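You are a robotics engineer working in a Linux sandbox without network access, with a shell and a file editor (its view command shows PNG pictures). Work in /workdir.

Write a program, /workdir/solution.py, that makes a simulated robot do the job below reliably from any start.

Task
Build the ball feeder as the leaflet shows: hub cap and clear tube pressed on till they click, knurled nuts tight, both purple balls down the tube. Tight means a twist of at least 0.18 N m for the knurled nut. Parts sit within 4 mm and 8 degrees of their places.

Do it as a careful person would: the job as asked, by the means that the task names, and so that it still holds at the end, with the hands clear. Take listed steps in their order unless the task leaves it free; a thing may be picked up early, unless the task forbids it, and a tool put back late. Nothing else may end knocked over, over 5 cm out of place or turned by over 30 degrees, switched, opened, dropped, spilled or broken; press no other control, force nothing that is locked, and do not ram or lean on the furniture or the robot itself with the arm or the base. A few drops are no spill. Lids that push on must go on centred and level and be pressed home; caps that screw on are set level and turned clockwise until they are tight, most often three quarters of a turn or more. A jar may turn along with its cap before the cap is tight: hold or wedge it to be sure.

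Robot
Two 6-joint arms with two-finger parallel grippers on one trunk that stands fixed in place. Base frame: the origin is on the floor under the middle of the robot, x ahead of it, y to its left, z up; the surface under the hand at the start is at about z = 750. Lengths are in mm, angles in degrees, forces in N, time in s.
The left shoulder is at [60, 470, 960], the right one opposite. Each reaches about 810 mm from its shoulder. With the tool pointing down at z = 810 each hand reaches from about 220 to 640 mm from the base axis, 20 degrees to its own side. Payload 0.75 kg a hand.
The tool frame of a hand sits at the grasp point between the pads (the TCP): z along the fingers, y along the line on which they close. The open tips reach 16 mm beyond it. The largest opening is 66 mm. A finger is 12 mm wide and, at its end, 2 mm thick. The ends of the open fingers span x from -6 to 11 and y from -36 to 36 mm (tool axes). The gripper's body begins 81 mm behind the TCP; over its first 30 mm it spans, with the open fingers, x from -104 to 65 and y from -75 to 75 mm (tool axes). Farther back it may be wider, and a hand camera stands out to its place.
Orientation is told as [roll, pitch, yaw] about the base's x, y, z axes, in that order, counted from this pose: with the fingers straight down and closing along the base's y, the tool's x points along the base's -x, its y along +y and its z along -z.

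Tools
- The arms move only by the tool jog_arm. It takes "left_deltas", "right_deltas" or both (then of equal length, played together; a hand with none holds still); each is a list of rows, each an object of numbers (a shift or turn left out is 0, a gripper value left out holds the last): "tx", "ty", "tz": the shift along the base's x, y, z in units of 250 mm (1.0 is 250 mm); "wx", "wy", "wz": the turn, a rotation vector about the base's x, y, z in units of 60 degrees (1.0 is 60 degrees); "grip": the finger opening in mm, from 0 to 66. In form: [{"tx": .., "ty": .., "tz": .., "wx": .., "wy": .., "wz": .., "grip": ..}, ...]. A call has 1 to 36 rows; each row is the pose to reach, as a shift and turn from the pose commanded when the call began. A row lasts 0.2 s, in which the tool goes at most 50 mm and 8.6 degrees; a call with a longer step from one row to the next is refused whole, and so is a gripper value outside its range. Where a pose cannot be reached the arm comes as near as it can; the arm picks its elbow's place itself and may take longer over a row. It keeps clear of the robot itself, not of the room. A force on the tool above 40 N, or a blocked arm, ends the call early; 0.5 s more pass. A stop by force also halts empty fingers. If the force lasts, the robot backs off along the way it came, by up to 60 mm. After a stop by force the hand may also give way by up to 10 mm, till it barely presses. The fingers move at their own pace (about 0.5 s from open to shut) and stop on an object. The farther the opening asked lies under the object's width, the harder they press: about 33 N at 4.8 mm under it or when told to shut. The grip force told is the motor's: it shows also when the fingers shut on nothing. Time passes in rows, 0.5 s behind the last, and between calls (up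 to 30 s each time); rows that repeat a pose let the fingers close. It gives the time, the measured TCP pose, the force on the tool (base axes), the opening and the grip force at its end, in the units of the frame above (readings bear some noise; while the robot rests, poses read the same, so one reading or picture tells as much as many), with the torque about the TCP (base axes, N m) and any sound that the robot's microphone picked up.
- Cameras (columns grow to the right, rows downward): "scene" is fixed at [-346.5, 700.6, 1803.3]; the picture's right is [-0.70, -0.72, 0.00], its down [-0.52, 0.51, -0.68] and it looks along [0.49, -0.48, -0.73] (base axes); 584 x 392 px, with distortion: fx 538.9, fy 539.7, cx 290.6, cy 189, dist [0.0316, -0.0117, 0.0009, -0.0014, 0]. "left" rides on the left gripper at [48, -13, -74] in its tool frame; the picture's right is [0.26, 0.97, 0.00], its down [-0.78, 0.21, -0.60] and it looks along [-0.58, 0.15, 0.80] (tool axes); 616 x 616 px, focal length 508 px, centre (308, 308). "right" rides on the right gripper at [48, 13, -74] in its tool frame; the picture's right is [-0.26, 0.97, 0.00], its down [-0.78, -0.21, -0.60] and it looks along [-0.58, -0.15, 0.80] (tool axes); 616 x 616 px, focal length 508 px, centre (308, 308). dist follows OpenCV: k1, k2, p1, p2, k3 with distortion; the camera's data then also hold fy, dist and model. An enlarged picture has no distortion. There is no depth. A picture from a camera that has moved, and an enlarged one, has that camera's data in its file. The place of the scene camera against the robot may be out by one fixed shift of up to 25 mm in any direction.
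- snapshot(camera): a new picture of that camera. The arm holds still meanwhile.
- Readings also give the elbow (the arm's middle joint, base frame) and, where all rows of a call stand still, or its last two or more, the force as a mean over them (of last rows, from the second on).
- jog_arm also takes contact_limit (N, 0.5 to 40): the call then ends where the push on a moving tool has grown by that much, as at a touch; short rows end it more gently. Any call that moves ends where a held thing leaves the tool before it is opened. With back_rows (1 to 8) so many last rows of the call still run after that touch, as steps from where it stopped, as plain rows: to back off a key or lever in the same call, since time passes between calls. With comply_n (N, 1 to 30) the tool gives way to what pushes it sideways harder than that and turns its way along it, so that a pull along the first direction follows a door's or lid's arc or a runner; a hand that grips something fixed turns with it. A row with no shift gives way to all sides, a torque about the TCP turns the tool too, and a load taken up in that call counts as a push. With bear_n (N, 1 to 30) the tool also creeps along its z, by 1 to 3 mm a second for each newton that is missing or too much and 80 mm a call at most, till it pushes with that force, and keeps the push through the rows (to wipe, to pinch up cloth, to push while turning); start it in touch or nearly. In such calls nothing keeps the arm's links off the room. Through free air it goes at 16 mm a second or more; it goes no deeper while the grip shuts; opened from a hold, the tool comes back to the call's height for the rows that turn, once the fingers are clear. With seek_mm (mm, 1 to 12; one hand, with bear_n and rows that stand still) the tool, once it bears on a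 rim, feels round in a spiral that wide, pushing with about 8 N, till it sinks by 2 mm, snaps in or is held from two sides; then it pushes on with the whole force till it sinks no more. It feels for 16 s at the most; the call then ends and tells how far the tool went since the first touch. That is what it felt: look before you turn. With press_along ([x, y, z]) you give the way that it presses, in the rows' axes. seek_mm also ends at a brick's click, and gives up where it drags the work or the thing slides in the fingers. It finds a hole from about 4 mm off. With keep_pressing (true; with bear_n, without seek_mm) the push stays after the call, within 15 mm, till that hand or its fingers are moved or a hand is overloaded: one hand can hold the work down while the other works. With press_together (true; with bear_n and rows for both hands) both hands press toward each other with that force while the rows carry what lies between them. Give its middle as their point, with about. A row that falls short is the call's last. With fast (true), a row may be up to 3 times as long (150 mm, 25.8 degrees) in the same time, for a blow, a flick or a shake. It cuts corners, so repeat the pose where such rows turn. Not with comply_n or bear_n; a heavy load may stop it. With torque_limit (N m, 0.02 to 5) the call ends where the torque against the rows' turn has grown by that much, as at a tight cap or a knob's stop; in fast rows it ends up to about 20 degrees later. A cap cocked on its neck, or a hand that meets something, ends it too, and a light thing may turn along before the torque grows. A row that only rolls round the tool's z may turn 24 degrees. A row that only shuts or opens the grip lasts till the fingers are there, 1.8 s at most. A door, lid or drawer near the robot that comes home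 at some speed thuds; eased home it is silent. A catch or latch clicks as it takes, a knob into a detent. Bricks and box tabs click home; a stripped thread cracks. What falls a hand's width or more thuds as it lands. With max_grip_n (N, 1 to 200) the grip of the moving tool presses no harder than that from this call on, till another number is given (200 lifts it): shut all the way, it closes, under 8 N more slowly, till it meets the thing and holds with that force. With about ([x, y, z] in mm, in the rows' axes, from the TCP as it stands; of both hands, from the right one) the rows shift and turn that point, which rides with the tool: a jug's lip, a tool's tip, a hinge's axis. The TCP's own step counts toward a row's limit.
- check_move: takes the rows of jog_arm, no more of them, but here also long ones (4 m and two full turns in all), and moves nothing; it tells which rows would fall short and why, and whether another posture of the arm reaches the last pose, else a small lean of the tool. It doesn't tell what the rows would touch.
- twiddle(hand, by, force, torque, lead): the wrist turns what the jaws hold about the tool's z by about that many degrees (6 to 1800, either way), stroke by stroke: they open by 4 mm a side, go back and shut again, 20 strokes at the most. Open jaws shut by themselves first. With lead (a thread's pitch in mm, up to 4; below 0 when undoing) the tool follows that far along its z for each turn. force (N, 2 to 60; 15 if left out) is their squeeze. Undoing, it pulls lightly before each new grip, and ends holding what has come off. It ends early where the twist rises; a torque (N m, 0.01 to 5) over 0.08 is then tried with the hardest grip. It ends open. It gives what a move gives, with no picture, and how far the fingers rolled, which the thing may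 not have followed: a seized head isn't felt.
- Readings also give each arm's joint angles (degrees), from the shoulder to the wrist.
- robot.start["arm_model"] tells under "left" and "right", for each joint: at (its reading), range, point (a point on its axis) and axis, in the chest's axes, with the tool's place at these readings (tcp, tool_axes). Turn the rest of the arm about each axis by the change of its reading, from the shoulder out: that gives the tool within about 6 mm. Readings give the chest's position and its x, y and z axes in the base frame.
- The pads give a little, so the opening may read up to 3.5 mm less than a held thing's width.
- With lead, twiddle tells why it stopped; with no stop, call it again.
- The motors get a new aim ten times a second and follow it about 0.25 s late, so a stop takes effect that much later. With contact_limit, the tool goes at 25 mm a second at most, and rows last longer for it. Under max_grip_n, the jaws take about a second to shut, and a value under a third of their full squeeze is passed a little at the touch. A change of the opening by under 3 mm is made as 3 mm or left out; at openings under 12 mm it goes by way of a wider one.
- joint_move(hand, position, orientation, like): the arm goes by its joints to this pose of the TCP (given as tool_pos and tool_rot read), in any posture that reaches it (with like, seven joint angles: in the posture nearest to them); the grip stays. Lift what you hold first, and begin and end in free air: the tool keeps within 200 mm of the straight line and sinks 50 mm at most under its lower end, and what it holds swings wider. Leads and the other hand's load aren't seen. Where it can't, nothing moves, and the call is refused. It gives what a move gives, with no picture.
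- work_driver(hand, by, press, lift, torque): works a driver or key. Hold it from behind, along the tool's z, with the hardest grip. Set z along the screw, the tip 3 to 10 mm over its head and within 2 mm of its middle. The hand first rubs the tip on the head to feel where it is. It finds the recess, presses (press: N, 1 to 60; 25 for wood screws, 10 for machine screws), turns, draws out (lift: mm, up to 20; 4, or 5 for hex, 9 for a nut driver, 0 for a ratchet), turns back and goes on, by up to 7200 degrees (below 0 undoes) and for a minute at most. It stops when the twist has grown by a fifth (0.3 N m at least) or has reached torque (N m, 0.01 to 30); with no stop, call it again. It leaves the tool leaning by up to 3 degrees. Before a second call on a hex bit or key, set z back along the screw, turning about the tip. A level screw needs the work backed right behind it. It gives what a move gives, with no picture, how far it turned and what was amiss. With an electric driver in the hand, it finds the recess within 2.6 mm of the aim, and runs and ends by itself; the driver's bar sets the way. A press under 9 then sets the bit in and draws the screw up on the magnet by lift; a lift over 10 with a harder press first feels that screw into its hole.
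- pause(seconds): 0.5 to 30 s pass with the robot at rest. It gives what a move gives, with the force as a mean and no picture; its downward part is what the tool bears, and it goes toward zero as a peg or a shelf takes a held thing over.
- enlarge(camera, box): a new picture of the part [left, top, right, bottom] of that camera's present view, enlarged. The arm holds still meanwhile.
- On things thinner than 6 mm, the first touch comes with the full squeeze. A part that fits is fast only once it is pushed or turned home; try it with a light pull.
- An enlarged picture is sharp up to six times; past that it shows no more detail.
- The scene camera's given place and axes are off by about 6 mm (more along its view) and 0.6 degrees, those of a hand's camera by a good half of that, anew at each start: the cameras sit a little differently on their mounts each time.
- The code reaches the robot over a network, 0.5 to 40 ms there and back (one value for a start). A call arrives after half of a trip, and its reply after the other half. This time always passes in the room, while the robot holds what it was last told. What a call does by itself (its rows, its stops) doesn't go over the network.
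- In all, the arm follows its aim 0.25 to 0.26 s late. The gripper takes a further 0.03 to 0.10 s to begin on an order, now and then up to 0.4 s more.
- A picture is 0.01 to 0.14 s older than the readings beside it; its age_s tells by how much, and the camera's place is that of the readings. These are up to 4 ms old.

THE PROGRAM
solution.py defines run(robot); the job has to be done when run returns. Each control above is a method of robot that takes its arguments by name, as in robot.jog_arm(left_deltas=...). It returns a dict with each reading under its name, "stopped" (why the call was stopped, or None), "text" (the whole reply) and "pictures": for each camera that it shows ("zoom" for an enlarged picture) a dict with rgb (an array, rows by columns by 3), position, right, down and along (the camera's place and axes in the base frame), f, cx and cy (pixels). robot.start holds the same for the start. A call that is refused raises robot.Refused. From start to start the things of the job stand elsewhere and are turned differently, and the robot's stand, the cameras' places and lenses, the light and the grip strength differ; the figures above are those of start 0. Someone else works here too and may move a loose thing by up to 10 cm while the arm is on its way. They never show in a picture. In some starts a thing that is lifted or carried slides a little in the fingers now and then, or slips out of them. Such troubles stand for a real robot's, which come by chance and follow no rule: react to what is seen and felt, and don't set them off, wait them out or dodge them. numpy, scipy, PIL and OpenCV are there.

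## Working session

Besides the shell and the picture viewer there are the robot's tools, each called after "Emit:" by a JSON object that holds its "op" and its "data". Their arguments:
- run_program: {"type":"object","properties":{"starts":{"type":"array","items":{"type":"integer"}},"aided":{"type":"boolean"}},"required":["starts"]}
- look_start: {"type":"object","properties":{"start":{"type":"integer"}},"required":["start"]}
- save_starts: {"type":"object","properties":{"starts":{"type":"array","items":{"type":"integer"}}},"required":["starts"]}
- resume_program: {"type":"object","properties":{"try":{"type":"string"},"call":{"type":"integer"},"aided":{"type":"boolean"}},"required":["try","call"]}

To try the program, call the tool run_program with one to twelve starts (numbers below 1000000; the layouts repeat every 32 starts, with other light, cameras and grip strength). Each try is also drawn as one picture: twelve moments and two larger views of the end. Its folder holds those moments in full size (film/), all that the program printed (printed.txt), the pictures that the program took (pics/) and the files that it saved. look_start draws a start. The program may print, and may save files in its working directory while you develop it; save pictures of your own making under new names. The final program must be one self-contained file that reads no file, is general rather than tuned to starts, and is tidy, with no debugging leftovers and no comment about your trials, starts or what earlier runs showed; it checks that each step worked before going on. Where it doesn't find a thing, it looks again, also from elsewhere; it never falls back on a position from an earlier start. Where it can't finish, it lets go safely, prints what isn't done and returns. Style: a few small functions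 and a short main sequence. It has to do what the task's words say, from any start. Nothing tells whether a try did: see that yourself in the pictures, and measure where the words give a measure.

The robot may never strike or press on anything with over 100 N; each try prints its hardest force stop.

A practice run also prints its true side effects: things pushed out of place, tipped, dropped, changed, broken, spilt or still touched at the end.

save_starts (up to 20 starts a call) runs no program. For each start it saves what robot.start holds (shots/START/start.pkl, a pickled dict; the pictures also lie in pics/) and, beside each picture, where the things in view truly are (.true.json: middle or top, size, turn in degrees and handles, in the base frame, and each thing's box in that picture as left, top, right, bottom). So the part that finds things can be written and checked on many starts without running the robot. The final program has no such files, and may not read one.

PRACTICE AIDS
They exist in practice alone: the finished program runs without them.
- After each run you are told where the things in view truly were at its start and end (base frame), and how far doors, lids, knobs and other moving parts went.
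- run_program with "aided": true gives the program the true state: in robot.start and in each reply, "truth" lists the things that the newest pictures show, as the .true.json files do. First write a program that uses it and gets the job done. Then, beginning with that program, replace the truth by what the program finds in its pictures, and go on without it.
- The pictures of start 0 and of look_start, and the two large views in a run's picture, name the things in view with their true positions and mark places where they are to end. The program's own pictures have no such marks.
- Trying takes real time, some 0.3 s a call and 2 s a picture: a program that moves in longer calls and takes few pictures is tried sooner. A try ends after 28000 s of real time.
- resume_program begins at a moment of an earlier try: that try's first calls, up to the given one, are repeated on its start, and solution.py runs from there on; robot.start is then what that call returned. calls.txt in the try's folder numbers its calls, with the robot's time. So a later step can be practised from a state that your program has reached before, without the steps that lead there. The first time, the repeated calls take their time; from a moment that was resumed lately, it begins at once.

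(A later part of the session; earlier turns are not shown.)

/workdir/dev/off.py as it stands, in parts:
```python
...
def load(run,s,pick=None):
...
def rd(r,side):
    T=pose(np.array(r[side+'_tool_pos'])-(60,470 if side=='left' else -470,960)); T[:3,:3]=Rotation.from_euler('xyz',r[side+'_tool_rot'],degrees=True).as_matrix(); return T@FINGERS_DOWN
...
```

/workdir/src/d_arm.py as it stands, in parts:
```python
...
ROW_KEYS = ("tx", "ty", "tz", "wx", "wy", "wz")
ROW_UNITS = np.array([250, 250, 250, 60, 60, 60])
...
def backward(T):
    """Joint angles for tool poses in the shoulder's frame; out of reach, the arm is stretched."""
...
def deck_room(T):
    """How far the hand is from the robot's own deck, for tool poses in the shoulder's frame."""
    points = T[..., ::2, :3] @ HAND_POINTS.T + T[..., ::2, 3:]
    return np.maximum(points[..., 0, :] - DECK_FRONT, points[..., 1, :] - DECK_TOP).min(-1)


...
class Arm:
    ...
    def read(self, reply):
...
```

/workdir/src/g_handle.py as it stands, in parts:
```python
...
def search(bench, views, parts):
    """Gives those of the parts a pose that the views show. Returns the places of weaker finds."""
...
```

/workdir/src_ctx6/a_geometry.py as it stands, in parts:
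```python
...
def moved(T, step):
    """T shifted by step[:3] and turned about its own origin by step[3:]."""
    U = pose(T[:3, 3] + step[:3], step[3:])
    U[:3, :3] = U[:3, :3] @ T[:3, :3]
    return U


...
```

Emit:
{"op": "run_program", "data": {"starts": [3,4,5,6,7,8], "aided": true}}

```text
start 3: the program ran to its end; ended at 297 s after 160 calls; force stops 0; side effects: feeder nut1 is still touched; picture: runs/020_start3/film.png
truly, at the start (base frame, mm): servo middle [510.0, 155.0, 795.0], turned -90.0 degrees; ball chute middle [336.0, 0.0, 771.0], turned -151.0 degrees; shelf plate middle [525.0, -210.0, 767.0], turned -90.0 degrees; pocket wheel middle [490.0, 308.0, 772.0], turned 151.0 degrees; tube bridge middle [438.0, -251.0, 774.0], turned 81.0 degrees; purple ball middle [455.0, 145.0, 766.0], turned -133.0 degrees; purple ball middle [319.0, 178.0, 766.0], turned -139.0 degrees; knurled nut middle [322.0, -134.0, 764.0], turned -13.0 degrees; knurled nut middle [331.0, -240.0, 764.0], turned 7.0 degrees; hub cap middle [459.0, 204.0, 764.0], turned 43.0 degrees; clear tube middle [367.0, 93.0, 770.0], turned -7.0 degrees; green work board middle [440.0, 10.0, 757.0], turned -90.0 degrees; feeder base middle [490.0, 10.0, 807.0], turned -90.0 degrees; ball feeder leaflet middle [672.0, -20.0, 883.0], turned -90.0 degrees; craft stick middle [595.0, -400.0, 751.0], turned -78.0 degrees
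truly, at the end (base frame, mm): servo middle [510.0, 155.0, 795.0], turned -90.0 degrees; ball chute middle [336.0, 0.0, 771.0], turned -151.0 degrees; shelf plate middle [521.0, 11.0, 810.0], turned -89.0 degrees; pocket wheel middle [490.0, 308.0, 772.0], turned 151.0 degrees; tube bridge middle [521.0, 11.0, 830.0], turned 91.0 degrees; purple ball middle [455.0, 145.0, 766.0], turned -133.0 degrees; purple ball middle [319.0, 178.0, 766.0], turned -139.0 degrees; knurled nut middle [520.0, 73.0, 854.0], turned -41.0 degrees; knurled nut middle [331.0, -240.0, 764.0], turned 7.0 degrees; hub cap middle [459.0, 204.0, 764.0], turned 43.0 degrees; clear tube middle [368.0, 96.0, 770.0], turned 70.0 degrees; feeder base middle [489.0, 11.0, 807.0], turned -89.0 degrees; green work board middle [440.0, 10.0, 757.0], turned -90.0 degrees; ball feeder leaflet middle [672.0, -20.0, 883.0], turned -90.0 degrees; craft stick middle [595.0, -400.0, 751.0], turned -78.0 degrees; carrying handle middle [727.0, 342.0, 793.0], turned to 0.0 degrees (shut 0.0, open 90.0)
truly, parts that move: ctrl key slides from 0 (shut) to 2 (open) mm: -0 at the start, -0 to -0 on the way, -0 at the end; fn key slides from 0 (shut) to 2 (open) mm: -0 at the start, -0 to -0 on the way, -0 at the end; alt key slides from 0 (shut) to 2 (open) mm: -0 at the start, -0 to -0 on the way, -0 at the end; left shift key slides from 0 (shut) to 2 (open) mm: -0 at the start, -0 to -0 on the way, -0 at the end; Z key slides from 0 (shut) to 2 (open) mm: -0 at the start, -0 to -0 on the way, -0 at the end; carrying handle turns from 0 (shut) to 90 (open) degrees: 0 at the start, 0 to 0 on the way, 0 at the end
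shelf: the right arm: stopped in row 9 (right hand): the held thing left the tool; the commanded pose is now the measured one
n
    resisted = stroke(bench, arm, part, home, tilt, yaws, 8, comply_n=2, torque_limit=.15 if down else .3)
  File "solution.py", line 1697, in stroke
    say("   turned", "RESISTED" * resisted, options, carry(arm.tool(), middle) - carry(part.T, KNURL), arm.force, arm.torque, "about nut %.2f" % (arm.torque + np.cross(arm.tool()[:3, 3] - carry(arm.tool(), middle), arm.force) / 1000)[2])
                     ~~~~~~~~~~~^~~~~~~~~~
TypeError: can't multiply sequence by non-int of type 'numpy.bool'

start 4: the program ran to its end; ended at 289 s after 149 calls; force stops 0; side effects: feeder nut2 is still touched; picture: runs/020_start4/film.png
truly, at the start (base frame, mm): servo middle [269.0, 164.0, 795.0], turned 79.0 degrees; ball chute middle [416.0, 196.0, 771.0], turned 168.0 degrees; shelf plate middle [475.0, -160.0, 767.0], turned -90.0 degrees; pocket wheel middle [450.0, 410.0, 771.0], turned -41.0 degrees; tube bridge middle [274.0, -110.0, 774.0], turned -85.0 degrees; purple ball middle [300.0, 104.0, 766.0], turned 96.0 degrees; purple ball middle [500.0, 181.0, 766.0], turned 77.0 degrees; knurled nut middle [291.0, 13.0, 764.0], turned -61.0 degrees; knurled nut middle [407.0, -238.0, 764.0], turned 22.0 degrees; hub cap middle [337.0, -189.0, 764.0], turned 70.0 degrees; clear tube middle [383.0, -53.0, 770.0], turned 13.0 degrees; green work board middle [390.0, 60.0, 757.0], turned -90.0 degrees; feeder base middle [440.0, 60.0, 807.0], turned -90.0 degrees; craft stick middle [545.0, -350.0, 751.0], turned -78.0 degrees; ball feeder leaflet middle [622.0, 30.0, 883.0], turned -90.0 degrees; green ball middle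 [589.0, -437.0, 769.0], turned 90.0 degrees
truly, at the end (base frame, mm): servo middle [269.0, 164.0, 795.0], turned 79.0 degrees; ball chute middle [416.0, 196.0, 771.0], turned 168.0 degrees; shelf plate middle [472.0, 60.0, 810.0], turned -91.0 degrees; pocket wheel middle [450.0, 410.0, 771.0], turned -41.0 degrees; tube bridge middle [472.0, 60.0, 830.0], turned -90.0 degrees; purple ball middle [300.0, 104.0, 766.0], turned 96.0 degrees; purple ball middle [500.0, 181.0, 766.0], turned 77.0 degrees; knurled nut middle [291.0, 13.0, 764.0], turned -61.0 degrees; knurled nut middle [472.0, -2.0, 854.0], turned -74.0 degrees; hub cap middle [337.0, -189.0, 764.0], turned 70.0 degrees; clear tube middle [384.0, -50.0, 770.0], turned 72.0 degrees; feeder base middle [440.0, 60.0, 807.0], turned -90.0 degrees; ball feeder leaflet middle [622.0, 30.0, 883.0], turned -90.0 degrees; green work board middle [390.0, 60.0, 757.0], turned -90.0 degrees; space key middle [675.0, 454.0, 854.0], slid to -0.0 (shut 0.0, open 2.0); left arrow key middle [711.0, 403.0, 854.0], slid to -0.0 (shut 0.0, open 2.0)
truly, parts that move: ctrl key slides from 0 (shut) to 2 (open) mm: -0 at the start, -0 to -0 on the way, -0 at the end; fn key slides from 0 (shut) to 2 (open) mm: -0 at the start, -0 to -0 on the way, -0 at the end; alt key slides from 0 (shut) to 2 (open) mm: -0 at the start, -0 to -0 on the way, -0 at the end; left shift key slides from 0 (shut) to 2 (open) mm: -0 at the start, -0 to -0 on the way, -0 at the end; space key slides from 0 (shut) to 2 (open) mm: -0 at the start, -0 to -0 on the way, -0 at the end; left arrow key slides from 0 (shut) to 2 (open) mm: -0 at the start, -0 to -0 on the way, -0 at the end
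n
    resisted = stroke(bench, arm, part, home, tilt, yaws, 8, comply_n=2, torque_limit=.15 if down else .3)
  File "solution.py", line 1697, in stroke
    say("   turned", "RESISTED" * resisted, options, carry(arm.tool(), middle) - carry(part.T, KNURL), arm.force, arm.torque, "about nut %.2f" % (arm.torque + np.cross(arm.tool()[:3, 3] - carry(arm.tool(), middle), arm.force) / 1000)[2])
                     ~~~~~~~~~~~^~~~~~~~~~
TypeError: can't multiply sequence by non-int of type 'numpy.bool'

start 5: the program ran to its end; ended at 355 s after 188 calls; force stops 0; side effects: feeder nut2 is still touched; picture: runs/020_start5/film.png
truly, at the start (base frame, mm): servo middle [384.0, 1.0, 795.0], turned -55.0 degrees; ball chute middle [385.0, -153.0, 771.0], turned -21.0 degrees; shelf plate middle [525.0, -210.0, 767.0], turned -90.0 degrees; pocket wheel middle [516.0, 313.0, 772.0], turned -152.0 degrees; tube bridge middle [452.0, -210.0, 774.0], turned -90.0 degrees; purple ball middle [332.0, 179.0, 766.0], turned 142.0 degrees; purple ball middle [500.0, 168.0, 766.0], turned 109.0 degrees; knurled nut middle [327.0, -242.0, 764.0], turned -13.0 degrees; knurled nut middle [434.0, -328.0, 764.0], turned 5.0 degrees; hub cap middle [321.0, -8.0, 764.0], turned -38.0 degrees; clear tube middle [352.0, -299.0, 770.0], turned -5.0 degrees; green work board middle [440.0, 10.0, 757.0], turned -90.0 degrees; feeder base middle [490.0, 10.0, 807.0], turned -90.0 degrees; ball feeder leaflet middle [672.0, -20.0, 883.0], turned -90.0 degrees; craft stick middle [595.0, -400.0, 751.0], turned -78.0 degrees
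truly, at the end (base frame, mm): servo middle [384.0, 1.0, 795.0], turned -55.0 degrees; ball chute middle [385.0, -153.0, 771.0], turned -21.0 degrees; shelf plate middle [521.0, 8.0, 810.0], turned -91.0 degrees; pocket wheel middle [516.0, 313.0, 772.0], turned -152.0 degrees; tube bridge middle [521.0, 9.0, 830.0], turned 89.0 degrees; purple ball middle [332.0, 179.0, 766.0], turned 142.0 degrees; purple ball middle [500.0, 168.0, 766.0], turned 109.0 degrees; knurled nut middle [327.0, -242.0, 764.0], turned -13.0 degrees; knurled nut middle [521.0, -53.0, 854.0], turned -154.0 degrees; hub cap middle [321.0, -8.0, 764.0], turned -37.0 degrees; feeder base middle [489.0, 9.0, 807.0], turned -91.0 degrees; ball feeder leaflet middle [672.0, -20.0, 883.0], turned -90.0 degrees; green work board middle [440.0, 10.0, 757.0], turned -90.0 degrees; ctrl key middle [665.0, 490.0, 854.0], slid to -0.0 (shut 0.0, open 2.0); fn key middle [677.0, 473.0, 854.0], slid to -0.0 (shut 0.0, open 2.0); alt key middle [689.0, 456.0, 854.0], slid to -0.0 (shut 0.0, open 2.0)
truly, parts that move: ctrl key slides from 0 (shut) to 2 (open) mm: -0 at the start, -0 to -0 on the way, -0 at the end; fn key slides from 0 (shut) to 2 (open) mm: -0 at the start, -0 to -0 on the way, -0 at the end; alt key slides from 0 (shut) to 2 (open) mm: -0 at the start, -0 to -0 on the way, -0 at the end; left shift key slides from 0 (shut) to 2 (open) mm: -0 at the start, -0 to -0 on the way, -0 at the end; Z key slides from 0 (shut) to 2 (open) mm: -0 at the start, -0 to -0 on the way, -0 at the end
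shelf: the right arm: stopped in row 3 (right hand): the held thing left the tool; the commanded pose is now the measured one
n
    resisted = stroke(bench, arm, part, home, tilt, yaws, 8, comply_n=2, torque_limit=.15 if down else .3)
  File "solution.py", line 1697, in stroke
    say("   turned", "RESISTED" * resisted, options, carry(arm.tool(), middle) - carry(part.T, KNURL), arm.force, arm.torque, "about nut %.2f" % (arm.torque + np.cross(arm.tool()[:3, 3] - carry(arm.tool(), middle), arm.force) / 1000)[2])
                     ~~~~~~~~~~~^~~~~~~~~~
TypeError: can't multiply sequence by non-int of type 'numpy.bool'

start 6: the program ran to its end; ended at 315 s after 160 calls; force stops 0; side effects: feeder nut1 is still touched; picture: runs/020_start6/film.png
truly, at the start (base frame, mm): servo middle [432.0, 282.0, 795.0], turned 169.0 degrees; ball chute middle [423.0, 45.0, 771.0], turned -20.0 degrees; shelf plate middle [575.0, -260.0, 767.0], turned -90.0 degrees; pocket wheel middle [539.0, 183.0, 772.0], turned -161.0 degrees; tube bridge middle [502.0, -260.0, 774.0], turned -90.0 degrees; purple ball middle [399.0, 114.0, 766.0], turned -98.0 degrees; purple ball middle [551.0, 312.0, 759.0], turned -14.0 degrees; knurled nut middle [503.0, 68.0, 764.0], turned -10.0 degrees; knurled nut middle [366.0, -68.0, 764.0], turned 175.0 degrees; hub cap middle [357.0, 1.0, 760.0], turned 100.0 degrees; clear tube middle [451.0, 111.0, 770.0], turned 35.0 degrees; green work board middle [490.0, -40.0, 757.0], turned -90.0 degrees; feeder base middle [540.0, -40.0, 807.0], turned -90.0 degrees; ball feeder leaflet middle [722.0, -70.0, 883.0], turned -90.0 degrees; craft stick middle [645.0, -450.0, 751.0], turned -78.0 degrees
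truly, at the end (base frame, mm): servo middle [432.0, 282.0, 795.0], turned 169.0 degrees; ball chute middle [423.0, 45.0, 771.0], turned -20.0 degrees; shelf plate middle [572.0, -39.0, 810.0], turned -90.0 degrees; pocket wheel middle [539.0, 183.0, 772.0], turned -161.0 degrees; tube bridge middle [572.0, -39.0, 830.0], turned -90.0 degrees; purple ball middle [399.0, 114.0, 766.0], turned -98.0 degrees; knurled nut middle [572.0, 22.0, 854.0], turned -14.0 degrees; knurled nut middle [366.0, -68.0, 764.0], turned 175.0 degrees; hub cap middle [357.0, 1.0, 760.0], turned 101.0 degrees; clear tube middle [452.0, 114.0, 770.0], turned 80.0 degrees; feeder base middle [540.0, -40.0, 807.0], turned -90.0 degrees; green work board middle [490.0, -40.0, 757.0], turned -90.0 degrees; ball feeder leaflet middle [722.0, -70.0, 883.0], turned -90.0 degrees; carrying handle middle [777.0, 292.0, 793.0], turned to 0.0 degrees (shut 0.0, open 90.0); right arrow key middle [846.0, 252.0, 854.0], slid to -0.0 (shut 0.0, open 2.0); down arrow key middle [835.0, 269.0, 854.0], slid to -0.0 (shut 0.0, open 2.0)
truly, parts that move: carrying handle turns from 0 (shut) to 90 (open) degrees: 0 at the start, 0 to 0 on the way, 0 at the end; space key slides from 0 (shut) to 2 (open) mm: -0 at the start, -0 to -0 on the way, -0 at the end; ctrl key slides from 0 (shut) to 2 (open) mm: -0 at the start, -0 to -0 on the way, -0 at the end; fn key slides from 0 (shut) to 2 (open) mm: -0 at the start, -0 to -0 on the way, -0 at the end; alt key slides from 0 (shut) to 2 (open) mm: -0 at the start, -0 to -0 on the way, -0 at the end; left shift key slides from 0 (shut) to 2 (open) mm: -0 at the start, -0 to -0 on the way, -0 at the end; Z key slides from 0 (shut) to 2 (open) mm: -0 at the start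, -0 to -0 on the way, -0 at the end; left arrow key slides from 0 (shut) to 2 (open) mm: -0 at the start, -0 to -0 on the way, -0 at the end
n
    resisted = stroke(bench, arm, part, home, tilt, yaws, 8, comply_n=2, torque_limit=.15 if down else .3)
  File "solution.py", line 1697, in stroke
    say("   turned", "RESISTED" * resisted, options, carry(arm.tool(), middle) - carry(part.T, KNURL), arm.force, arm.torque, "about nut %.2f" % (arm.torque + np.cross(arm.tool()[:3, 3] - carry(arm.tool(), middle), arm.force) / 1000)[2])
                     ~~~~~~~~~~~^~~~~~~~~~
TypeError: can't multiply sequence by non-int of type 'numpy.bool'

start 7: the program ran to its end; ended at 623 s after 358 calls; force stops 0; side effects: none; picture: runs/020_start7/film.png
truly, at the start (base frame, mm): servo middle [370.0, -25.0, 795.0], turned 176.0 degrees; ball chute middle [347.0, -310.0, 771.0], turned -76.0 degrees; shelf plate middle [425.0, -360.0, 767.0], turned -90.0 degrees; pocket wheel middle [423.0, 183.0, 772.0], turned 162.0 degrees; tube bridge middle [343.0, -475.0, 771.0], turned 104.0 degrees; purple ball middle [300.0, -171.0, 766.0], turned 10.0 degrees; purple ball middle [240.0, 163.0, 766.0], turned -117.0 degrees; knurled nut middle [216.0, -439.0, 764.0], turned 43.0 degrees; knurled nut middle [343.0, -260.0, 764.0], turned -168.0 degrees; hub cap middle [261.0, -456.0, 764.0], turned 94.0 degrees; clear tube middle [267.0, -24.0, 770.0], turned -28.0 degrees; green work board middle [340.0, -140.0, 757.0], turned -90.0 degrees; feeder base middle [390.0, -140.0, 807.0], turned -90.0 degrees; ball feeder leaflet middle [572.0, -170.0, 883.0], turned -90.0 degrees; craft stick middle [495.0, -550.0, 751.0], turned -78.0 degrees; yellow ball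 middle [532.0, -656.0, 769.0], turned -90.0 degrees
truly, at the end (base frame, mm): servo middle [370.0, -25.0, 795.0], turned 176.0 degrees; ball chute middle [347.0, -310.0, 771.0], turned -76.0 degrees; shelf plate middle [422.0, -140.0, 810.0], turned 90.0 degrees; pocket wheel middle [423.0, 183.0, 772.0], turned 162.0 degrees; tube bridge middle [422.0, -140.0, 830.0], turned 90.0 degrees; purple ball middle [300.0, -171.0, 766.0], turned 10.0 degrees; purple ball middle [240.0, 163.0, 766.0], turned -117.0 degrees; knurled nut middle [216.0, -439.0, 764.0], turned 43.0 degrees; knurled nut middle [421.0, -142.0, 847.0], turned 135.0 degrees; hub cap middle [261.0, -456.0, 764.0], turned 94.0 degrees; clear tube middle [267.0, -27.0, 770.0], turned -84.0 degrees; ctrl key middle [565.0, 340.0, 854.0], slid to -0.0 (shut 0.0, open 2.0); left shift key middle [588.0, 346.0, 854.0], slid to -0.0 (shut 0.0, open 2.0); fn key middle [577.0, 323.0, 854.0], slid to -0.0 (shut 0.0, open 2.0); caps key middle [604.0, 362.0, 854.0], slid to -0.0 (shut 0.0, open 2.0); alt key middle [589.0, 306.0, 854.0], slid to -0.0 (shut 0.0, open 2.0)
truly, parts that move: fn key slides from 0 (shut) to 2 (open) mm: -0 at the start, -0 to -0 on the way, -0 at the end; ctrl key slides from 0 (shut) to 2 (open) mm: -0 at the start, -0 to -0 on the way, -0 at the end; alt key slides from 0 (shut) to 2 (open) mm: -0 at the start, -0 to -0 on the way, -0 at the end; left shift key slides from 0 (shut) to 2 (open) mm: -0 at the start, -0 to -0 on the way, -0 at the end; Z key slides from 0 (shut) to 2 (open) mm: -0 at the start, -0 to -0 on the way, -0 at the end; caps key slides from 0 (shut) to 2 (open) mm: -0 at the start, -0 to -0 on the way, -0 at the end; tab key slides from 0 (shut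) to 2 (open) mm: -0 at the start, -0 to -0 on the way, -0 at the end; space key slides from 0 (shut) to 2 (open) mm: -0 at the start, -0 to -0 on the way, -0 at the end
nut: the right arm: stopped in row 14 (right hand): the held thing left the tool; the commanded pose is now the measured one
nut: the nut was not found
nut: the nut was not found
nut: the right arm: out of reach
nut: the right arm: out of reach
nut: the right arm: out of reach
nut: the right arm: out of reach

start 8: the program ran to its end; ended at 372 s after 183 calls; force stops 0; side effects: feeder nut2 is still touched; picture: runs/020_start8/film.png
truly, at the start (base frame, mm): servo middle [410.0, 205.0, 795.0], turned -90.0 degrees; ball chute middle [334.0, 212.0, 771.0], turned -13.0 degrees; shelf plate middle [425.0, -160.0, 767.0], turned -90.0 degrees; pocket wheel middle [392.0, 375.0, 772.0], turned -14.0 degrees; tube bridge middle [352.0, -160.0, 774.0], turned -90.0 degrees; purple ball middle [422.0, 299.0, 766.0], turned 0.0 degrees; purple ball middle [442.0, 241.0, 766.0], turned -92.0 degrees; knurled nut middle [224.0, -159.0, 764.0], turned 70.0 degrees; knurled nut middle [283.0, -69.0, 764.0], turned 81.0 degrees; hub cap middle [229.0, 322.0, 764.0], turned 148.0 degrees; clear tube middle [229.0, 94.0, 770.0], turned -3.0 degrees; feeder base middle [390.0, 60.0, 807.0], turned -90.0 degrees; green work board middle [340.0, 60.0, 757.0], turned -90.0 degrees; ball feeder leaflet middle [572.0, 30.0, 883.0], turned -90.0 degrees; left arrow key middle [661.0, 403.0, 854.0], slid to -0.0 (shut 0.0, open 2.0); up arrow key middle [673.0, 386.0, 854.0], slid to -0.0 (shut 0.0, open 2.0)
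truly, at the end (base frame, mm): servo middle [410.0, 205.0, 795.0], turned -90.0 degrees; ball chute middle [334.0, 212.0, 771.0], turned -13.0 degrees; shelf plate middle [423.0, 60.0, 810.0], turned -90.0 degrees; pocket wheel middle [392.0, 375.0, 772.0], turned -14.0 degrees; tube bridge middle [422.0, 60.0, 830.0], turned 90.0 degrees; purple ball middle [422.0, 299.0, 766.0], turned 0.0 degrees; purple ball middle [442.0, 241.0, 766.0], turned -92.0 degrees; knurled nut middle [224.0, -159.0, 764.0], turned 70.0 degrees; knurled nut middle [422.0, 122.0, 853.0], turned 88.0 degrees; hub cap middle [229.0, 322.0, 764.0], turned 148.0 degrees; clear tube middle [232.0, 95.0, 770.0], turned 10.0 degrees; feeder base middle [391.0, 60.0, 807.0], turned -90.0 degrees; green work board middle [340.0, 60.0, 757.0], turned -90.0 degrees; ball feeder leaflet middle [572.0, 30.0, 883.0], turned -90.0 degrees; yellow ball middle [532.0, -456.0, 769.0], turned -90.0 degrees; green ball middle [539.0, -437.0, 769.0], turned 90.0 degrees
truly, parts that move: left arrow key slides from 0 (shut) to 2 (open) mm: -0 at the start, -0 to -0 on the way, -0 at the end; up arrow key slides from 0 (shut) to 2 (open) mm: -0 at the start, -0 to -0 on the way, -0 at the end; ctrl key slides from 0 (shut) to 2 (open) mm: -0 at the start, -0 to -0 on the way, -0 at the end; fn key slides from 0 (shut) to 2 (open) mm: -0 at the start, -0 to -0 on the way, -0 at the end; alt key slides from 0 (shut) to 2 (open) mm: -0 at the start, -0 to -0 on the way, -0 at the end; space key slides from 0 (shut) to 2 (open) mm: -0 at the start, -0 to -0 on the way, -0 at the end; Z key slides from 0 (shut) to 2 (open) mm: -0 at the start, -0 to -0 on the way, -0 at the end; carrying handle turns from 0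 (shut) to 90 (open) degrees: 0 at the start, 0 to 0 on the way, 0 at the end
n
    resisted = stroke(bench, arm, part, home, tilt, yaws, 8, comply_n=2, torque_limit=.15 if down else .3)
  File "solution.py", line 1697, in stroke
    say("   turned", "RESISTED" * resisted, options, carry(arm.tool(), middle) - carry(part.T, KNURL), arm.force, arm.torque, "about nut %.2f" % (arm.torque + np.cross(arm.tool()[:3, 3] - carry(arm.tool(), middle), arm.force) / 1000)[2])
                     ~~~~~~~~~~~^~~~~~~~~~
TypeError: can't multiply sequence by non-int of type 'numpy.bool'
```

```bash
cd /workdir && python3 dev/over.py 20 && for s in 3 5 7; do echo "== $s"; grep -n -B7 -A3 "LOST" runs/020_start$s/log.txt | cut -c1-190; done; grep -h "  by \|gripped" runs/020_start*/log.txt | cut -c1-170
```

```text
--- start 3 [' 160  296.6 cpu 43.727793057']
shelf@34 R30,30 !!the right arm: stopped in row 9 (right h LOST | shelf@54 R30,30 in-0.3 rv.87/.99 | bridge@88 R35,35 in-0.3 rv.83/.77 | nut@118 L25,25 in-0.3 rv.79/.79 | tighten@153 left tilt 20 sweep 110
--- start 4 [' 149  288.7 cpu 42.135206715']
shelf@34 R25,25 r in0.1 rv.83/.86 | bridge@80 L15,15 in-0.1 rv.83/.79 | nut@114 R20,20 in-0.3 rv.72/.66 | tighten@142 right tilt 25 sweep 90
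--- start 5 [' 188  354.9 cpu 45.591098715']
shelf@34 R25,25 !!the right arm: stopped in row 3 (right h LOST | shelf@57 R25,25 in-0.2 rv.87/.99 | bridge@93 R35,35 SLID r in0.2 rv.77/.68 | nut@138 R15,15 r in-1.3 rv.77/.74 | tighten@181 right tilt 20 sweep 90
--- start 6 [' 160  314.9 cpu 45.461882736']
shelf@34 R30,30 r in-0.2 rv.86/.99 | bridge@77 R40,40 r in0.8 rv.80/.67 | nut@121 L35,35 in-0.2 rv.76/.63 | tighten@153 left tilt 40 sweep 50
--- start 7 [' 358  623.1 cpu 101.64897867699999']
shelf@36 R0,0 in0.5 rv.89/.99 | bridge@69 R0,0 in0.3 rv.82/.73 | nut@101 R0,0 !!the right arm: stopped in row 14 (right  LOST | nut@125 !!the nut was not found | nut@207 !!the nut was not found | nut@303 !!the right arm: out of reach | nut@312 !!the right arm: out of reach | nut@321 !!the right arm: out of reach | nut@352 !!the right arm: out of reach
--- start 8 [' 183  372.2 cpu 43.780524651']
shelf@34 R25,25 rrr in-0.7 rv.88/.99 | bridge@113 R30,30 in0.1 rv.84/.81 | nut@144 L0,0 in-0.4 rv.80/.82 | tighten@174 left tilt 0 sweep 170
== 3
28-  40   83.9    track 0.75 [ 0.06  0.15 -0.05  0.2  -0.06 -0.15]
29-  42   85.6    look [ 0.16  0.25  0.11 -0.03  0.19  0.02]
30-  42   85.6    track 0.85 [-0.03 -0.05  0.05  0.04 -0.09  0.05]
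31-  44   88.4    line_up 0.39 [ 0.12  0.37 -0.78] [-0.2  -0.06  0.14]
32-  45   89.5    closed 38.8 32.8 moved [ 0.09  0.48  0.07 -0.05  0.09 -0.09]
33-  46   92.0     jog_arm {} | stopped in row 9 (right hand): the held thing left the tool; the commanded pose is now the measured one
34-  46   92.0 TROUBLE the right arm: stopped in row 9 (right hand): the held thing left the tool; the commanded pose is now the measured one
35:  49   96.1    LOST shelf 0.0 [  37.44 -278.33   77.17]
36-  52  102.6    look [-0.12 -0.3   0.2  -0.07 -0.03  0.09]
37-  54  105.4    look [-0.29 -0.75 -0.04  0.15  0.1   0.2 ]
38-  54  105.4    base [ 0.05 -0.03 -0.14] at [ 0.24  0.06 -0.11] met 0.86
== 5
30-  42   85.6    track 0.84 [-0.02  0.06 -0.01  0.32  0.01 -0.04]
31-  44   88.6    line_up 1.67 [-1.66  0.05 -2.34] [-0.05  0.37  0.12]
32-  45   91.5    line_up 2.55 [ 2.25 -1.2   0.93] [-0.41 -0.17 -0.35]
33-  46   94.7    line_up 0.24 [-0.07  0.23  0.22] [ 0.03 -0.26  0.21]
34-  47   96.3    closed 38.9 23.8 moved [-0.03  1.11  0.12 -0.26 -0.11 -0.27]
35-  49  100.5     jog_arm {} | stopped in row 3 (right hand): the held thing left the tool; the commanded pose is now the measured one
36-  49  100.5 TROUBLE the right arm: stopped in row 3 (right hand): the held thing left the tool; the commanded pose is now the measured one
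37:  52  104.6    LOST shelf 0.0 [  53.18 -251.97  134.32]
38-  55  110.9    look [ 0.17  0.01 -0.17 -0.08  0.09 -0.12]
39-  57  113.7    look [-0.52 -1.11 -0.46  0.16 -0.16  0.1 ]
40-  57  113.7    base [-0.16  0.02  0.  ] at [ 0.09  0.15 -0.01] met 0.91
== 7
100- 109  199.2    track 0.83 [ 0.07  0.11  0.14  0.08 -0.1  -0.75]
101- 111  202.3    line_up 1.60 [-0.8   1.39 -1.52] [-0.04 -0.02  0.09]
102- 112  205.1    line_up 1.52 [-0.97 -1.16  0.07] [-0.09  0.48  0.17]
103- 113  207.8    line_up 1.23 [-0.12 -1.22  0.97] [ 0.09 -0.01 -0.52]
104- 115  211.5    closed 24.4 22.6 moved [ 0.37 -0.37  0.3  -0.01  0.1   0.  ]
105- 117  217.8     jog_arm {} | stopped in row 14 (right hand): the held thing left the tool; the commanded pose is now the measured one
106- 117  217.8 TROUBLE the right arm: stopped in row 14 (right hand): the held thing left the tool; the commanded pose is now the measured one
107: 120  222.0    LOST nut 0.0 [ 26.23   4.75 148.08]
108- 123  226.8    look [ 0.29 -0.18  0.07 -0.02  0.06 -0.01]
109- 125  229.7    look [ 0.07 -0.19 -0.07  0.03  0.    0.02]
110- 125  229.7    base [-0.15  0.18  0.01] at [ 0.04  0.29 -0.04] met 0.83
 159  293.2    gripped 24.8 32.6 [ 0.9 -2.2  8.6] [0.12 0.14 0.04] moved [ 0.17  0.39 -0.73]
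 160  296.6    by 109.6 pivot [-0.78  0.81  0.29]
 148  285.8    gripped 24.2 32.8 [-1.  -1.5  3.5] [ 0.02  0.07 -0.01] moved [-0.51 -1.49 -2.7 ]
 149  288.7    by 90.0 pivot [ 1.36  2.17 -0.66]
 187  352.0    gripped 24.9 23.6 [-5.8 -4.4  1.4] [ 0.07 -0.1  -0.04] moved [-0.19 -0.2  -0.5 ]
 188  354.9    by 89.8 pivot [-1.36  0.78  0.49]
 159  313.0    gripped 24.1 33.1 [ 4.6 -3.  -0.9] [ 0.07 -0.12  0.05] moved [-0.6   0.05 -2.28]
 160  314.9    by 50.1 pivot [ 2.72 -3.93 -2.28]
 182  367.2    gripped 24.4 20.6 [1.  0.7 7.3] [ 0.07  0.15 -0.03] moved [ 1.22 -0.18 -0.47]
 183  372.2    by 169.3 pivot [ 0.    0.01 -0.  ]
```

```bash
cd /workdir && awk '/LOST/{f=1} f' runs/020_start7/log.txt | grep -v "look \|   base" | cut -c1-260 | head -50
```

```text
 120  222.0    LOST nut 0.0 [ 26.23   4.75 148.08]
 125  229.7 ===== nut
 129  235.4 search nut
 133  242.5 search nut
 155  273.4 search nut
 177  305.0 search nut 0.13 [  46.6 -357.6  -15.5] 0 | 0.05 [  15.5 -414.1   -6.4] 0 | 0.05 [  61.8 -430.9   -6.8] 0 | 0.03 [  51.2 -422.7   -7.3] 0 |
 199  338.1 search nut 0.11 [  14.  -408.4   -7. ] 0 |
 199  338.1 TROUBLE the nut was not found
 207  350.7 ===== nut
 229  382.0 search nut 0.14 [  67.4 -357.3   -7.6] 0 | 0.09 [  -5.8 -420.6   -7. ] 0 | 0.04 [  45.8 -439.6   -8.2] 0 |
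 251  415.1 search nut 0.04 [  13.9 -406.2   -6.5] 0 |
 273  447.5 search nut
 273  447.5 TROUBLE the nut was not found
 303  491.4 search wheel 0.88 [ 32.9 323.1   0.7] 0 |
 303  491.4 search servo 0.84 [-19.8 115.4  -0.2] 0 | 0.07 [  17.6 -409.   -12.9] 0 | 0.05 [ -85.4 -465.9    0.3] 90 |
 303  491.4 search chute 0.89 [ -43.  -169.9    0.3] 0 |
 303  491.4 search cap 0.94 [-128.7 -315.9    0.5] 0 | 0.52 [ -68.  -176.1    9.4] 90 |
 303  491.4 search nut 0.86 [-173.5 -299.2   -0.8] 0 | 0.10 [  12.1 -452.    -7. ] 0 |
 303  491.4 search ball 0.95 [-89.9 -31.    0.4] 0 | 0.92 [-150.   303.1    1.5] 0 |
 303  491.4 search tube 0.87 [-148.6  110.2   11.9] 90 | 0.29 [  87.9 -384.9   -2.4] 90 | 0.17 [  79.1 -122.7   -7.8] 0 |
 303  491.4 ===== nut
 304  516.0     jog_arm {} | right hand out of reach, approached as far as the arm can: row 8 (row 8: the arm would meet the robot's body; short by 8.0 mm and 2.0 degrees)
 304  516.0 TROUBLE the right arm: out of reach
 312  528.0 ===== nut
 313  531.0     jog_arm {} | right hand out of reach, approached as far as the arm can: row 10 (row 10: the arm would meet the robot's body; short by 7.0 mm and 1.0 degrees)
 313  531.0 TROUBLE the right arm: out of reach
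 321  543.1 ===== nut
 322  546.2     jog_arm {} | right hand out of reach, approached as far as the arm can: row 10 (row 10: the arm would meet the robot's body; short by 7.0 mm and 1.0 degrees)
 322  546.2 TROUBLE the right arm: out of reach
 352  589.7 search wheel 0.85 [ 33.1 322.9   0.4] 0 |
 352  589.7 search servo 0.84 [-19.8 115.3   0.1] 0 | 0.07 [ -30.8 -411.6    5.9] 90 | 0.07 [  27.5 -448.3    4.1] 90 |
 352  589.7 search chute 0.90 [ -43.  -169.8    0.2] 0 |
 352  589.7 search cap 0.94 [-128.8 -315.8    0.7] 0 | 0.52 [ -67.7 -176.    10.4] 90 |
 352  589.7 search nut 0.86 [-173.5 -299.1   -0.4] 0 | 0.14 [  64.8 -358.5   -9.8] 0 | 0.09 [   3.1 -446.2   -7.4] 0 | 0.07 [  63.6 -447.9   -0.4] 0 |
 352  589.7 search ball 0.95 [-89.8 -30.9   0.1] 0 | 0.92 [-150.   302.9    1.6] 0 |
 352  589.7 search tube 0.86 [-148.4  110.2   11.5] 90 | 0.31 [ 102.9 -443.7   -6.6] 90 |
 352  589.7 ===== nut
 353  615.1     jog_arm {} | right hand out of reach, approached as far as the arm can: row 8 (row 8: the arm would meet the robot's body; short by 4.0 mm and 1.0 degrees)
 353  615.1 TROUBLE the right arm: out of reach
 358  623.1 cpu 101.64897867699999
```

```bash
cd /workdir && export OMP_NUM_THREADS=1 && sed -i 's/"RESISTED" \* resisted/"RESISTED" * bool(resisted)/' src/i_nut.py && cat > dev/t19.py <<'E'
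exec(open('/workdir/dev/off.py').read())
for d in sorted(glob.glob('/workdir/runs/0*_start*')):
    if not os.path.exists(d+'/rec.pkl') or int(d.split('/')[-1][:3])<14: continue
    rec=pickle.load(open(d+'/rec.pkl','rb')); prev=None
    for n,name,kw,r in rec.get('calls',[]):
        if 'out of reach' in r['text']:
            side='left' if 'left_deltas' in kw else 'right'
            l=[x for x in r['text'].split('\n') if 'out of reach' in x][0]; k=int(re.search(r'row (\d+)',l).group(1))
            P=rd(prev,side); rows=kw[side+'_deltas']; G=[moved(P,np.array([x[q] for q in ROW_KEYS])*ROW_UNITS) for x in rows]
            print(d[-12:],n,side,l[55:170],'of',len(rows))
            for j in (k-2,k-1,k,len(rows)-1):
                j=min(j,len(rows)-1); print('    row',j+1,G[j][:3,3].round(),backward(G[j]).round(),'room %.0f'%deck_room(G[j]))
            print('    end',rd(r,side)[:3,3].round(),backward(rd(r,side)).round(),r[side+'_joint angles'])
        prev=r if side_ok(r) else prev if False else prev
E
sed -i 's/prev=r if side_ok(r) else prev if False else prev/prev=r if "left_tool_pos" in r else prev/' dev/t19.py; python3 dev/t19.py; grep plan runs/020_start7/log.txt | tail -2; python3 - <<'E'
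import pickle
s=pickle.load(open('/workdir/shots/0/start.pkl','rb'))
for j in s['arm_model']['right']['joints'] if 'joints' in s['arm_model']['right'] else s['arm_model']['right'].items(): print(j)
E
```

```text
s/014_start0 436 left n: row 1 (row 1: the arm is stretched; short by 4.0 mm and 1.0 degrees) of 3
    row 0 [ 358. -477.  -75.] [-48.  63.  21. -17.  99.  78.] room 176
    row 1 [ 360. -479.  -81.] [-48.  63.  21. -16.  97.  79.] room 173
    row 2 [ 359. -479.  -78.] [-48.  63.  21. -17.  98.  78.] room 175
    row 3 [ 358. -477.  -75.] [-48.  63.  21. -17.  99.  78.] room 176
    end [ 360. -478.  -84.] [-48.  64.  21. -16.  95.  79.] [47.7, 67.1, 0.0, 14.1, 16.2, 98.6, -78.2]
s/014_start0 451 left n: row 1 (row 1: joint 2 at its end (1 is at the shoulder); short by 5.0 mm and 1.0 degrees) of 3
    row 0 [ 357. -477.  -70.] [-48.  62.  21. -17.  99.  77.] room 181
    row 1 [ 359. -479.  -77.] [-48.  63.  21. -16.  97.  78.] room 174
    row 2 [ 358. -479.  -73.] [-48.  63.  21. -17.  98.  78.] room 178
    row 3 [ 357. -477.  -70.] [-48.  62.  21. -17.  99.  77.] room 181
    end [ 360. -479.  -79.] [-48.  63.  21. -16.  95.  79.] [47.8, 65.6, 0.0, 16.2, 16.1, 97.5, -78.3]
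s/014_start0 460 left n: row 1 (row 1: the arm is stretched; short by 4.0 mm and 1.0 degrees) of 3
    row 0 [ 357. -477.  -65.] [-48.  62.  21. -17. 100.  74.] room 180
    row 1 [ 359. -478.  -74.] [-48.  63.  21. -17.  97.  76.] room 178
    row 2 [ 358. -478.  -69.] [-48.  62.  21. -17.  99.  75.] room 181
    row 3 [ 357. -477.  -65.] [-48.  62.  21. -17. 100.  74.] room 180
    end [ 357. -475.  -82.] [-48.  63.  21. -16.  96.  77.] [47.7, 67.1, 0.0, 13.7, 16.3, 100.0, -76.3]
s/014_start0 469 left n: row 2 (row 2: joint 2 at its end (1 is at the shoulder); short by 3.0 mm and 1.0 degrees) of 3
    row 1 [ 361. -477.  -84.] [-48.  64.  21. -16.  96.  79.] room 173
    row 2 [ 361. -477.  -83.] [-48.  64.  21. -16.  97.  78.] room 175
    row 3 [ 361. -477.  -81.] [-47.  63.  21. -16.  98.  78.] room 177
    row 3 [ 361. -477.  -81.] [-47.  63.  21. -16.  98.  78.] room 177
    end [ 362. -477.  -85.] [-48.  64.  21. -16.  95.  79.] [47.6, 65.6, 0.0, 17.2, 15.9, 96.8, -78.9]
s/014_start0 478 left n: row 1 (row 1: the arm is stretched; short by 4.0 mm and 1.0 degrees) of 3
    row 0 [ 355. -475.  -78.] [-48.  63.  21. -16. 100.  78.] room 173
    row 1 [ 357. -477.  -83.] [-48.  64.  21. -16.  97.  79.] room 171
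    row 2 [ 356. -476.  -81.] [-48.  63.  21. -16.  99.  78.] room 172
    row 3 [ 355. -475.  -78.] [-48.  63.  21. -16. 100.  78.] room 173
    end [ 358. -476.  -87.] [-48.  64.  21. -16.  96.  79.] [47.8, 65.8, 0.0, 17.1, 15.9, 97.6, -78.7]
s/014_start0 487 left n: row 2 (row 2: the arm is stretched; short by 2.0 mm and 3.0 degrees) of 3
    row 1 [ 359. -475.  -93.] [-48.  65.  21. -16.  97.  79.] room 174
    row 2 [ 359. -474.  -93.] [-47.  65.  21. -17.  98.  78.] room 176
    row 3 [ 357. -472.  -93.] [-47.  65.  21. -17.  99.  78.] room 178
    row 3 [ 357. -472.  -93.] [-47.  65.  21. -17.  99.  78.] room 178
    end [ 360. -476.  -92.] [-48.  64.  21. -16.  95.  79.] [47.5, 65.7, 0.0, 18.4, 16.3, 96.4, -79.1]
s/014_start0 496 left n: row 2 (row 2: joint 2 at its end (1 is at the shoulder); short by 5.0 mm and 2.0 degrees) of 3
    row 1 [ 360. -477.  -83.] [-48.  64.  21. -16.  96.  79.] room 173
    row 2 [ 360. -477.  -81.] [-48.  63.  21. -17.  97.  78.] room 175
    row 3 [ 359. -476.  -78.] [-48.  63.  21. -17.  99.  78.] room 176
    row 3 [ 359. -476.  -78.] [-48.  63.  21. -17.  99.  78.] room 176
    end [ 360. -476.  -83.] [-48.  63.  21. -16.  95.  79.] [47.6, 66.0, 0.0, 16.0, 16.1, 97.9, -78.6]
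s/014_start0 505 left n: row 1 (row 1: the arm is stretched; short by 5.0 mm and 1.0 degrees) of 3
    row 0 [ 357. -477.  -73.] [-48.  63.  21. -16.  99.  77.] room 178
    row 1 [ 359. -479.  -80.] [-48.  63.  21. -16.  97.  78.] room 172
    row 2 [ 358. -478.  -76.] [-48.  63.  21. -16.  98.  78.] room 175
    row 3 [ 357. -477.  -73.] [-48.  63.  21. -16.  99.  77.] room 178
    end [ 359. -478.  -83.] [-48.  63.  21. -16.  95.  79.] [47.8, 66.9, 0.0, 14.4, 16.0, 98.5, -78.0]
s/014_start0 546 left n: row 3 (row 3: the arm would meet the robot's body; short by 9.0 mm and 0.0 degrees) of 5
    row 2 [ 203. -265. -142.] [-69.  11. 139.  68.  32.  56.] room 3
    row 3 [ 211. -267. -153.] [-68.  14. 138.  73.  30.  51.] room -9
    row 4 [ 215. -268. -159.] [-68.  15. 138.  76.  30.  48.] room -16
    row 5 [ 215. -268. -159.] [-68.  15. 138.  76.  30.  48.] room -16
    end [ 203. -263. -148.] [-69.  12. 139.  69.  31.  55.] [69.1, 11.8, 0.0, 138.9, -68.9, 31.0, -54.9]
s/014_start0 548 left n: row 1 (row 1: the arm would meet the robot's body; short by 4.0 mm and 0.0 degrees) of 6
    row 0 [ 221. -264. -176.] [-67.  19. 138.  82.  30.  42.] room -33
    row 1 [ 205. -263. -152.] [-69.  13. 139.  71.  31.  53.] room -6
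    row 2 [ 210. -263. -158.] [-68.  14. 139.  74.  30.  50.] room -14
    row 6 [ 221. -264. -176.] [-67.  19. 138.  82.  30.  42.] room -33
    end [ 204. -264. -147.] [-69.  12. 139.  70.  31.  54.] [69.0, 11.9, 0.0, 138.9, -69.9, 30.7, -54.0]
s/014_start0 549 left n: row 2 (row 2: the arm would meet the robot's body; short by 8.0 mm and 0.0 degrees) of 10
    row 1 [ 206. -264. -150.] [-69.  12. 139.  71.  30.  53.] room -5
    row 2 [ 209. -264. -155.] [-68.  14. 139.  73.  30.  51.] room -10
    row 3 [ 212. -264. -159.] [-68.  15. 138.  75.  30.  49.] room -15
    row 10 [ 229. -264. -186.] [-65.  21. 137.  86.  29.  39.] room -42
    end [ 204. -264. -147.] [-69.  12. 139.  70.  31.  54.] [69.0, 11.9, 0.0, 138.9, -69.9, 30.7, -54.0]
s/014_start0 550 left n: row 1 (row 1: the arm would meet the robot's body; short by 31.0 mm and 1.0 degrees) of 1
    row 0 [ 218. -261. -174.] [-66.  18. 138.  80.  27.  45.] room -27
    row 1 [ 218. -261. -174.] [-66.  18. 138.  80.  27.  45.] room -27
    row 1 [ 218. -261. -174.] [-66.  18. 138.  80.  27.  45.] room -27
    row 1 [ 218. -261. -174.] [-66.  18. 138.  80.  27.  45.] room -27
    end [ 204. -264. -147.] [-69.  12. 139.  70.  31.  54.] [69.0, 11.9, 0.0, 138.9, -69.9, 30.7, -54.0]
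s/014_start0 551 left n: row 1 (row 1: the arm would meet the robot's body; short by 32.0 mm and 2.0 degrees) of 1
    row 0 [ 214. -258. -177.] [-66.  17. 139.  80.  26.  45.] room -28
    row 1 [ 214. -258. -177.] [-66.  17. 139.  80.  26.  45.] room -28
    row 1 [ 214. -258. -177.] [-66.  17. 139.  80.  26.  45.] room -28
    row 1 [ 214. -258. -177.] [-66.  17. 139.  80.  26.  45.] room -28
    end [ 204. -264. -148.] [-69.  12. 139.  70.  31.  54.] [69.0, 12.0, 0.0, 138.9, -69.9, 30.7, -53.9]
s/014_start0 552 left n: row 1 (row 1: the arm would meet the robot's body; short by 34.0 mm and 3.0 degrees) of 1
    row 0 [ 209. -255. -180.] [-66.  17. 140.  79.  26.  46.] room -27
    row 1 [ 209. -255. -180.] [-66.  17. 140.  79.  26.  46.] room -27
    row 1 [ 209. -255. -180.] [-66.  17. 140.  79.  26.  46.] room -27
    row 1 [ 209. -255. -180.] [-66.  17. 140.  79.  26.  46.] room -27
    end [ 204. -264. -148.] [-69.  12. 139.  70.  31.  54.] [69.0, 12.0, 0.0, 138.9, -69.9, 30.7, -53.9]
s/014_start0 553 left n: row 1 (row 1: the arm would meet the robot's body; short by 36.0 mm and 4.0 degrees) of 1
    row 0 [ 203. -251. -181.] [-66.  17. 140.  78.  25.  46.] room -26
    row 1 [ 203. -251. -181.] [-66.  17. 140.  78.  25.  46.] room -26
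    row 1 [ 203. -251. -181.] [-66.  17. 140.  78.  25.  46.] room -26
    row 1 [ 203. -251. -181.] [-66.  17. 140.  78.  25.  46.] room -26
    end [ 204. -264. -148.] [-69.  12. 139.  70.  31.  54.] [69.0, 12.0, 0.0, 138.9, -69.9, 30.7, -53.9]
s/014_start0 554 left n: row 1 (row 1: the arm would meet the robot's body; short by 39.0 mm and 5.0 degrees) of 1
    row 0 [ 198. -248. -182.] [-66.  16. 141.  76.  25.  47.] room -25
    row 1 [ 198. -248. -182.] [-66.  16. 141.  76.  25.  47.] room -25
    row 1 [ 198. -248. -182.] [-66.  16. 141.  76.  25.  47.] room -25
    row 1 [ 198. -248. -182.] [-66.  16. 141.  76.  25.  47.] room -25
    end [ 204. -264. -148.] [-69.  12. 139.  70.  31.  54.] [69.0, 12.0, 0.0, 138.8, -69.9, 30.7, -53.9]
/019_start14 200 right an: row 3 (row 3: joint 2 at its end (1 is at the shoulder); short by 6.0 mm and 1.0 degrees) of 8
    row 2 [ 296.  432. -142.] [ 47.  72.  22.  25. 112.  48.] room 155
    row 3 [ 295.  431. -148.] [ 47.  73.  21.  26. 112.  48.] room 154
    row 4 [ 295.  431. -155.] [ 47.  73.  21.  26. 112.  48.] room 155
    row 8 [ 294.  428. -171.] [ 47.  75.  21.  26. 112.  48.] room 153
    end [ 296.  433. -138.] [ 47.  70.  24.  25. 111.  47.] [46.9, 69.9, 0.0, 24.4, 25.2, 110.9, 47.3]
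s/019_start6 199 right an: row 3 (row 3: joint 2 at its end (1 is at the shoulder); short by 0.0 mm and 0.0 degrees) of 3
    row 2 [ 449.  399. -160.] [42. 65. 31. -1. 82. 42.] room 256
    row 3 [ 449.  399. -160.] [42. 65. 31. -1. 82. 42.] room 256
    row 3 [ 449.  399. -160.] [42. 65. 31. -1. 82. 42.] room 256
    row 3 [ 449.  399. -160.] [42. 65. 31. -1. 82. 42.] room 256
    end [ 442.  406. -158.] [43. 70. 21. -1. 90. 42.] [43.0, 70.7, 0.0, 19.5, -1.3, 90.4, 42.1]
s/019_start6 205 right an: row 4 (row 4: joint 2 at its end (1 is at the shoulder); short by 5.0 mm and 0.0 degrees) of 7
    row 3 [ 381.  347. -157.] [ 36.  70.  27.  19. 109.  38.] room 240
    row 4 [ 382.  347. -161.] [ 36.  70.  28.  18. 109.  38.] room 240
    row 5 [ 382.  347. -165.] [ 36.  70.  28.  18. 108.  37.] room 240
    row 7 [ 382.  347. -167.] [ 36.  70.  28.  18. 108.  37.] room 240
    end [ 387.  342. -156.] [ 35.  70.  27.  19. 110.  38.] [34.7, 69.8, 0.0, 26.9, 18.8, 109.6, 38.4]
s/020_start7 304 right an: row 8 (row 8: the arm would meet the robot's body; short by 8.0 mm and 2.0 degrees) of 9
    row 7 [134.  50. -56.] [ 17. -35. 152.   3.  63.  46.] room 54
    row 8 [122.  53. -66.] [ 19. -37. 155.   3.  61.  52.] room 43
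    row 9 [122.  53. -66.] [ 19. -37. 155.   3.  61.  52.] room 43
    row 9 [122.  53. -66.] [ 19. -37. 155.   3.  61.  52.] room 43
    end [130.  50. -57.] [ 19. -36. 153.   1.  63.  51.] [19.4, -36.2, 0.0, 152.8, 1.4, 63.5, 50.6]
s/020_start7 313 right an: row 10 (row 10: the arm would meet the robot's body; short by 7.0 mm and 1.0 degrees) of 11
    row 9 [139.  59. -63.] [ 19. -32. 152.   3.  61.  49.] room 47
    row 10 [125.  49. -74.] [ 17. -35. 156.   4.  59.  50.] room 36
    row 11 [125.  49. -74.] [ 17. -35. 156.   4.  59.  50.] room 36
    row 11 [125.  49. -74.] [ 17. -35. 156.   4.  59.  50.] room 36
    end [128.  56. -54.] [ 20. -37. 153.   3.  64.  52.] [19.8, -37.2, 0.0, 152.8, 2.9, 63.4, 52.2]
s/020_start7 322 right an: row 10 (row 10: the arm would meet the robot's body; short by 7.0 mm and 1.0 degrees) of 11
    row 9 [138.  58. -63.] [ 19. -32. 152.   3.  61.  49.] room 47
    row 10 [124.  48. -74.] [ 17. -35. 156.   4.  60.  49.] room 36
    row 11 [124.  48. -74.] [ 17. -35. 156.   4.  60.  49.] room 36
    row 11 [124.  48. -74.] [ 17. -35. 156.   4.  60.  49.] room 36
    end [129.  54. -56.] [ 19. -37. 153.   3.  63.  51.] [18.7, -36.8, 0.0, 153.0, 3.1, 63.1, 50.7]
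s/020_start7 353 right an: row 8 (row 8: the arm would meet the robot's body; short by 4.0 mm and 1.0 degrees) of 9
    row 7 [134.  50. -56.] [ 17. -35. 152.   3.  63.  46.] room 54
    row 8 [122.  52. -66.] [ 19. -37. 155.   3.  62.  52.] room 44
    row 9 [122.  52. -66.] [ 19. -37. 155.   3.  62.  52.] room 44
    row 9 [122.  52. -66.] [ 19. -37. 155.   3.  62.  52.] room 44
    end [131.  48. -59.] [ 18. -36. 153.   2.  63.  51.] [18.3, -35.7, 0.0, 153.0, 1.6, 62.8, 51.0]
  73  136.7 plan bridge cost 0.0 [('right', 2, 'tilts', [0, 0], array([32.,  0., 56.]))]
 105  194.8 plan nut cost 0.9 [('right', 0, 'tilts', [0, 0], array([32., 62., 90.]))]
('at', [51.6, 14.32, 0.0, 78.32, -0.03, 88.28, 51.34])
('range', [[-175.0, 175.0], [-104.0, 70.0], [0.0, 0.0], [2.0, 178.0], [-175.0, 175.0], [-105.0, 126.0], [-175.0, 175.0]])
('point', [[60.0, -470.0, -48.1], [60.0, -470.0, 0.0], [60.0, -470.0, 0.0], [141.9, -366.6, 276.0], [266.0, -210.1, 266.8], [328.1, -131.8, 262.2], [327.1, -133.1, 157.4]])
('axis', [[0.0, 0.0, 1.0], [-0.7837, 0.6212, 0.0], [0.0, 0.0, 0.0], [-0.7837, 0.6212, 0.0], [0.6205, 0.7828, -0.046], [-0.7837, 0.6212, -0.0005], [-0.0095, -0.0128, -0.9999]])
('slides', [False, False, False, False, False, False, False])
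('tcp', [326.3, -134.4, 62.4])
('tool_axes', [[-1.0, -0.0037, 0.0088], [-0.0038, 0.9999, -0.0128], [-0.0087, -0.0128, -0.9999]])
```

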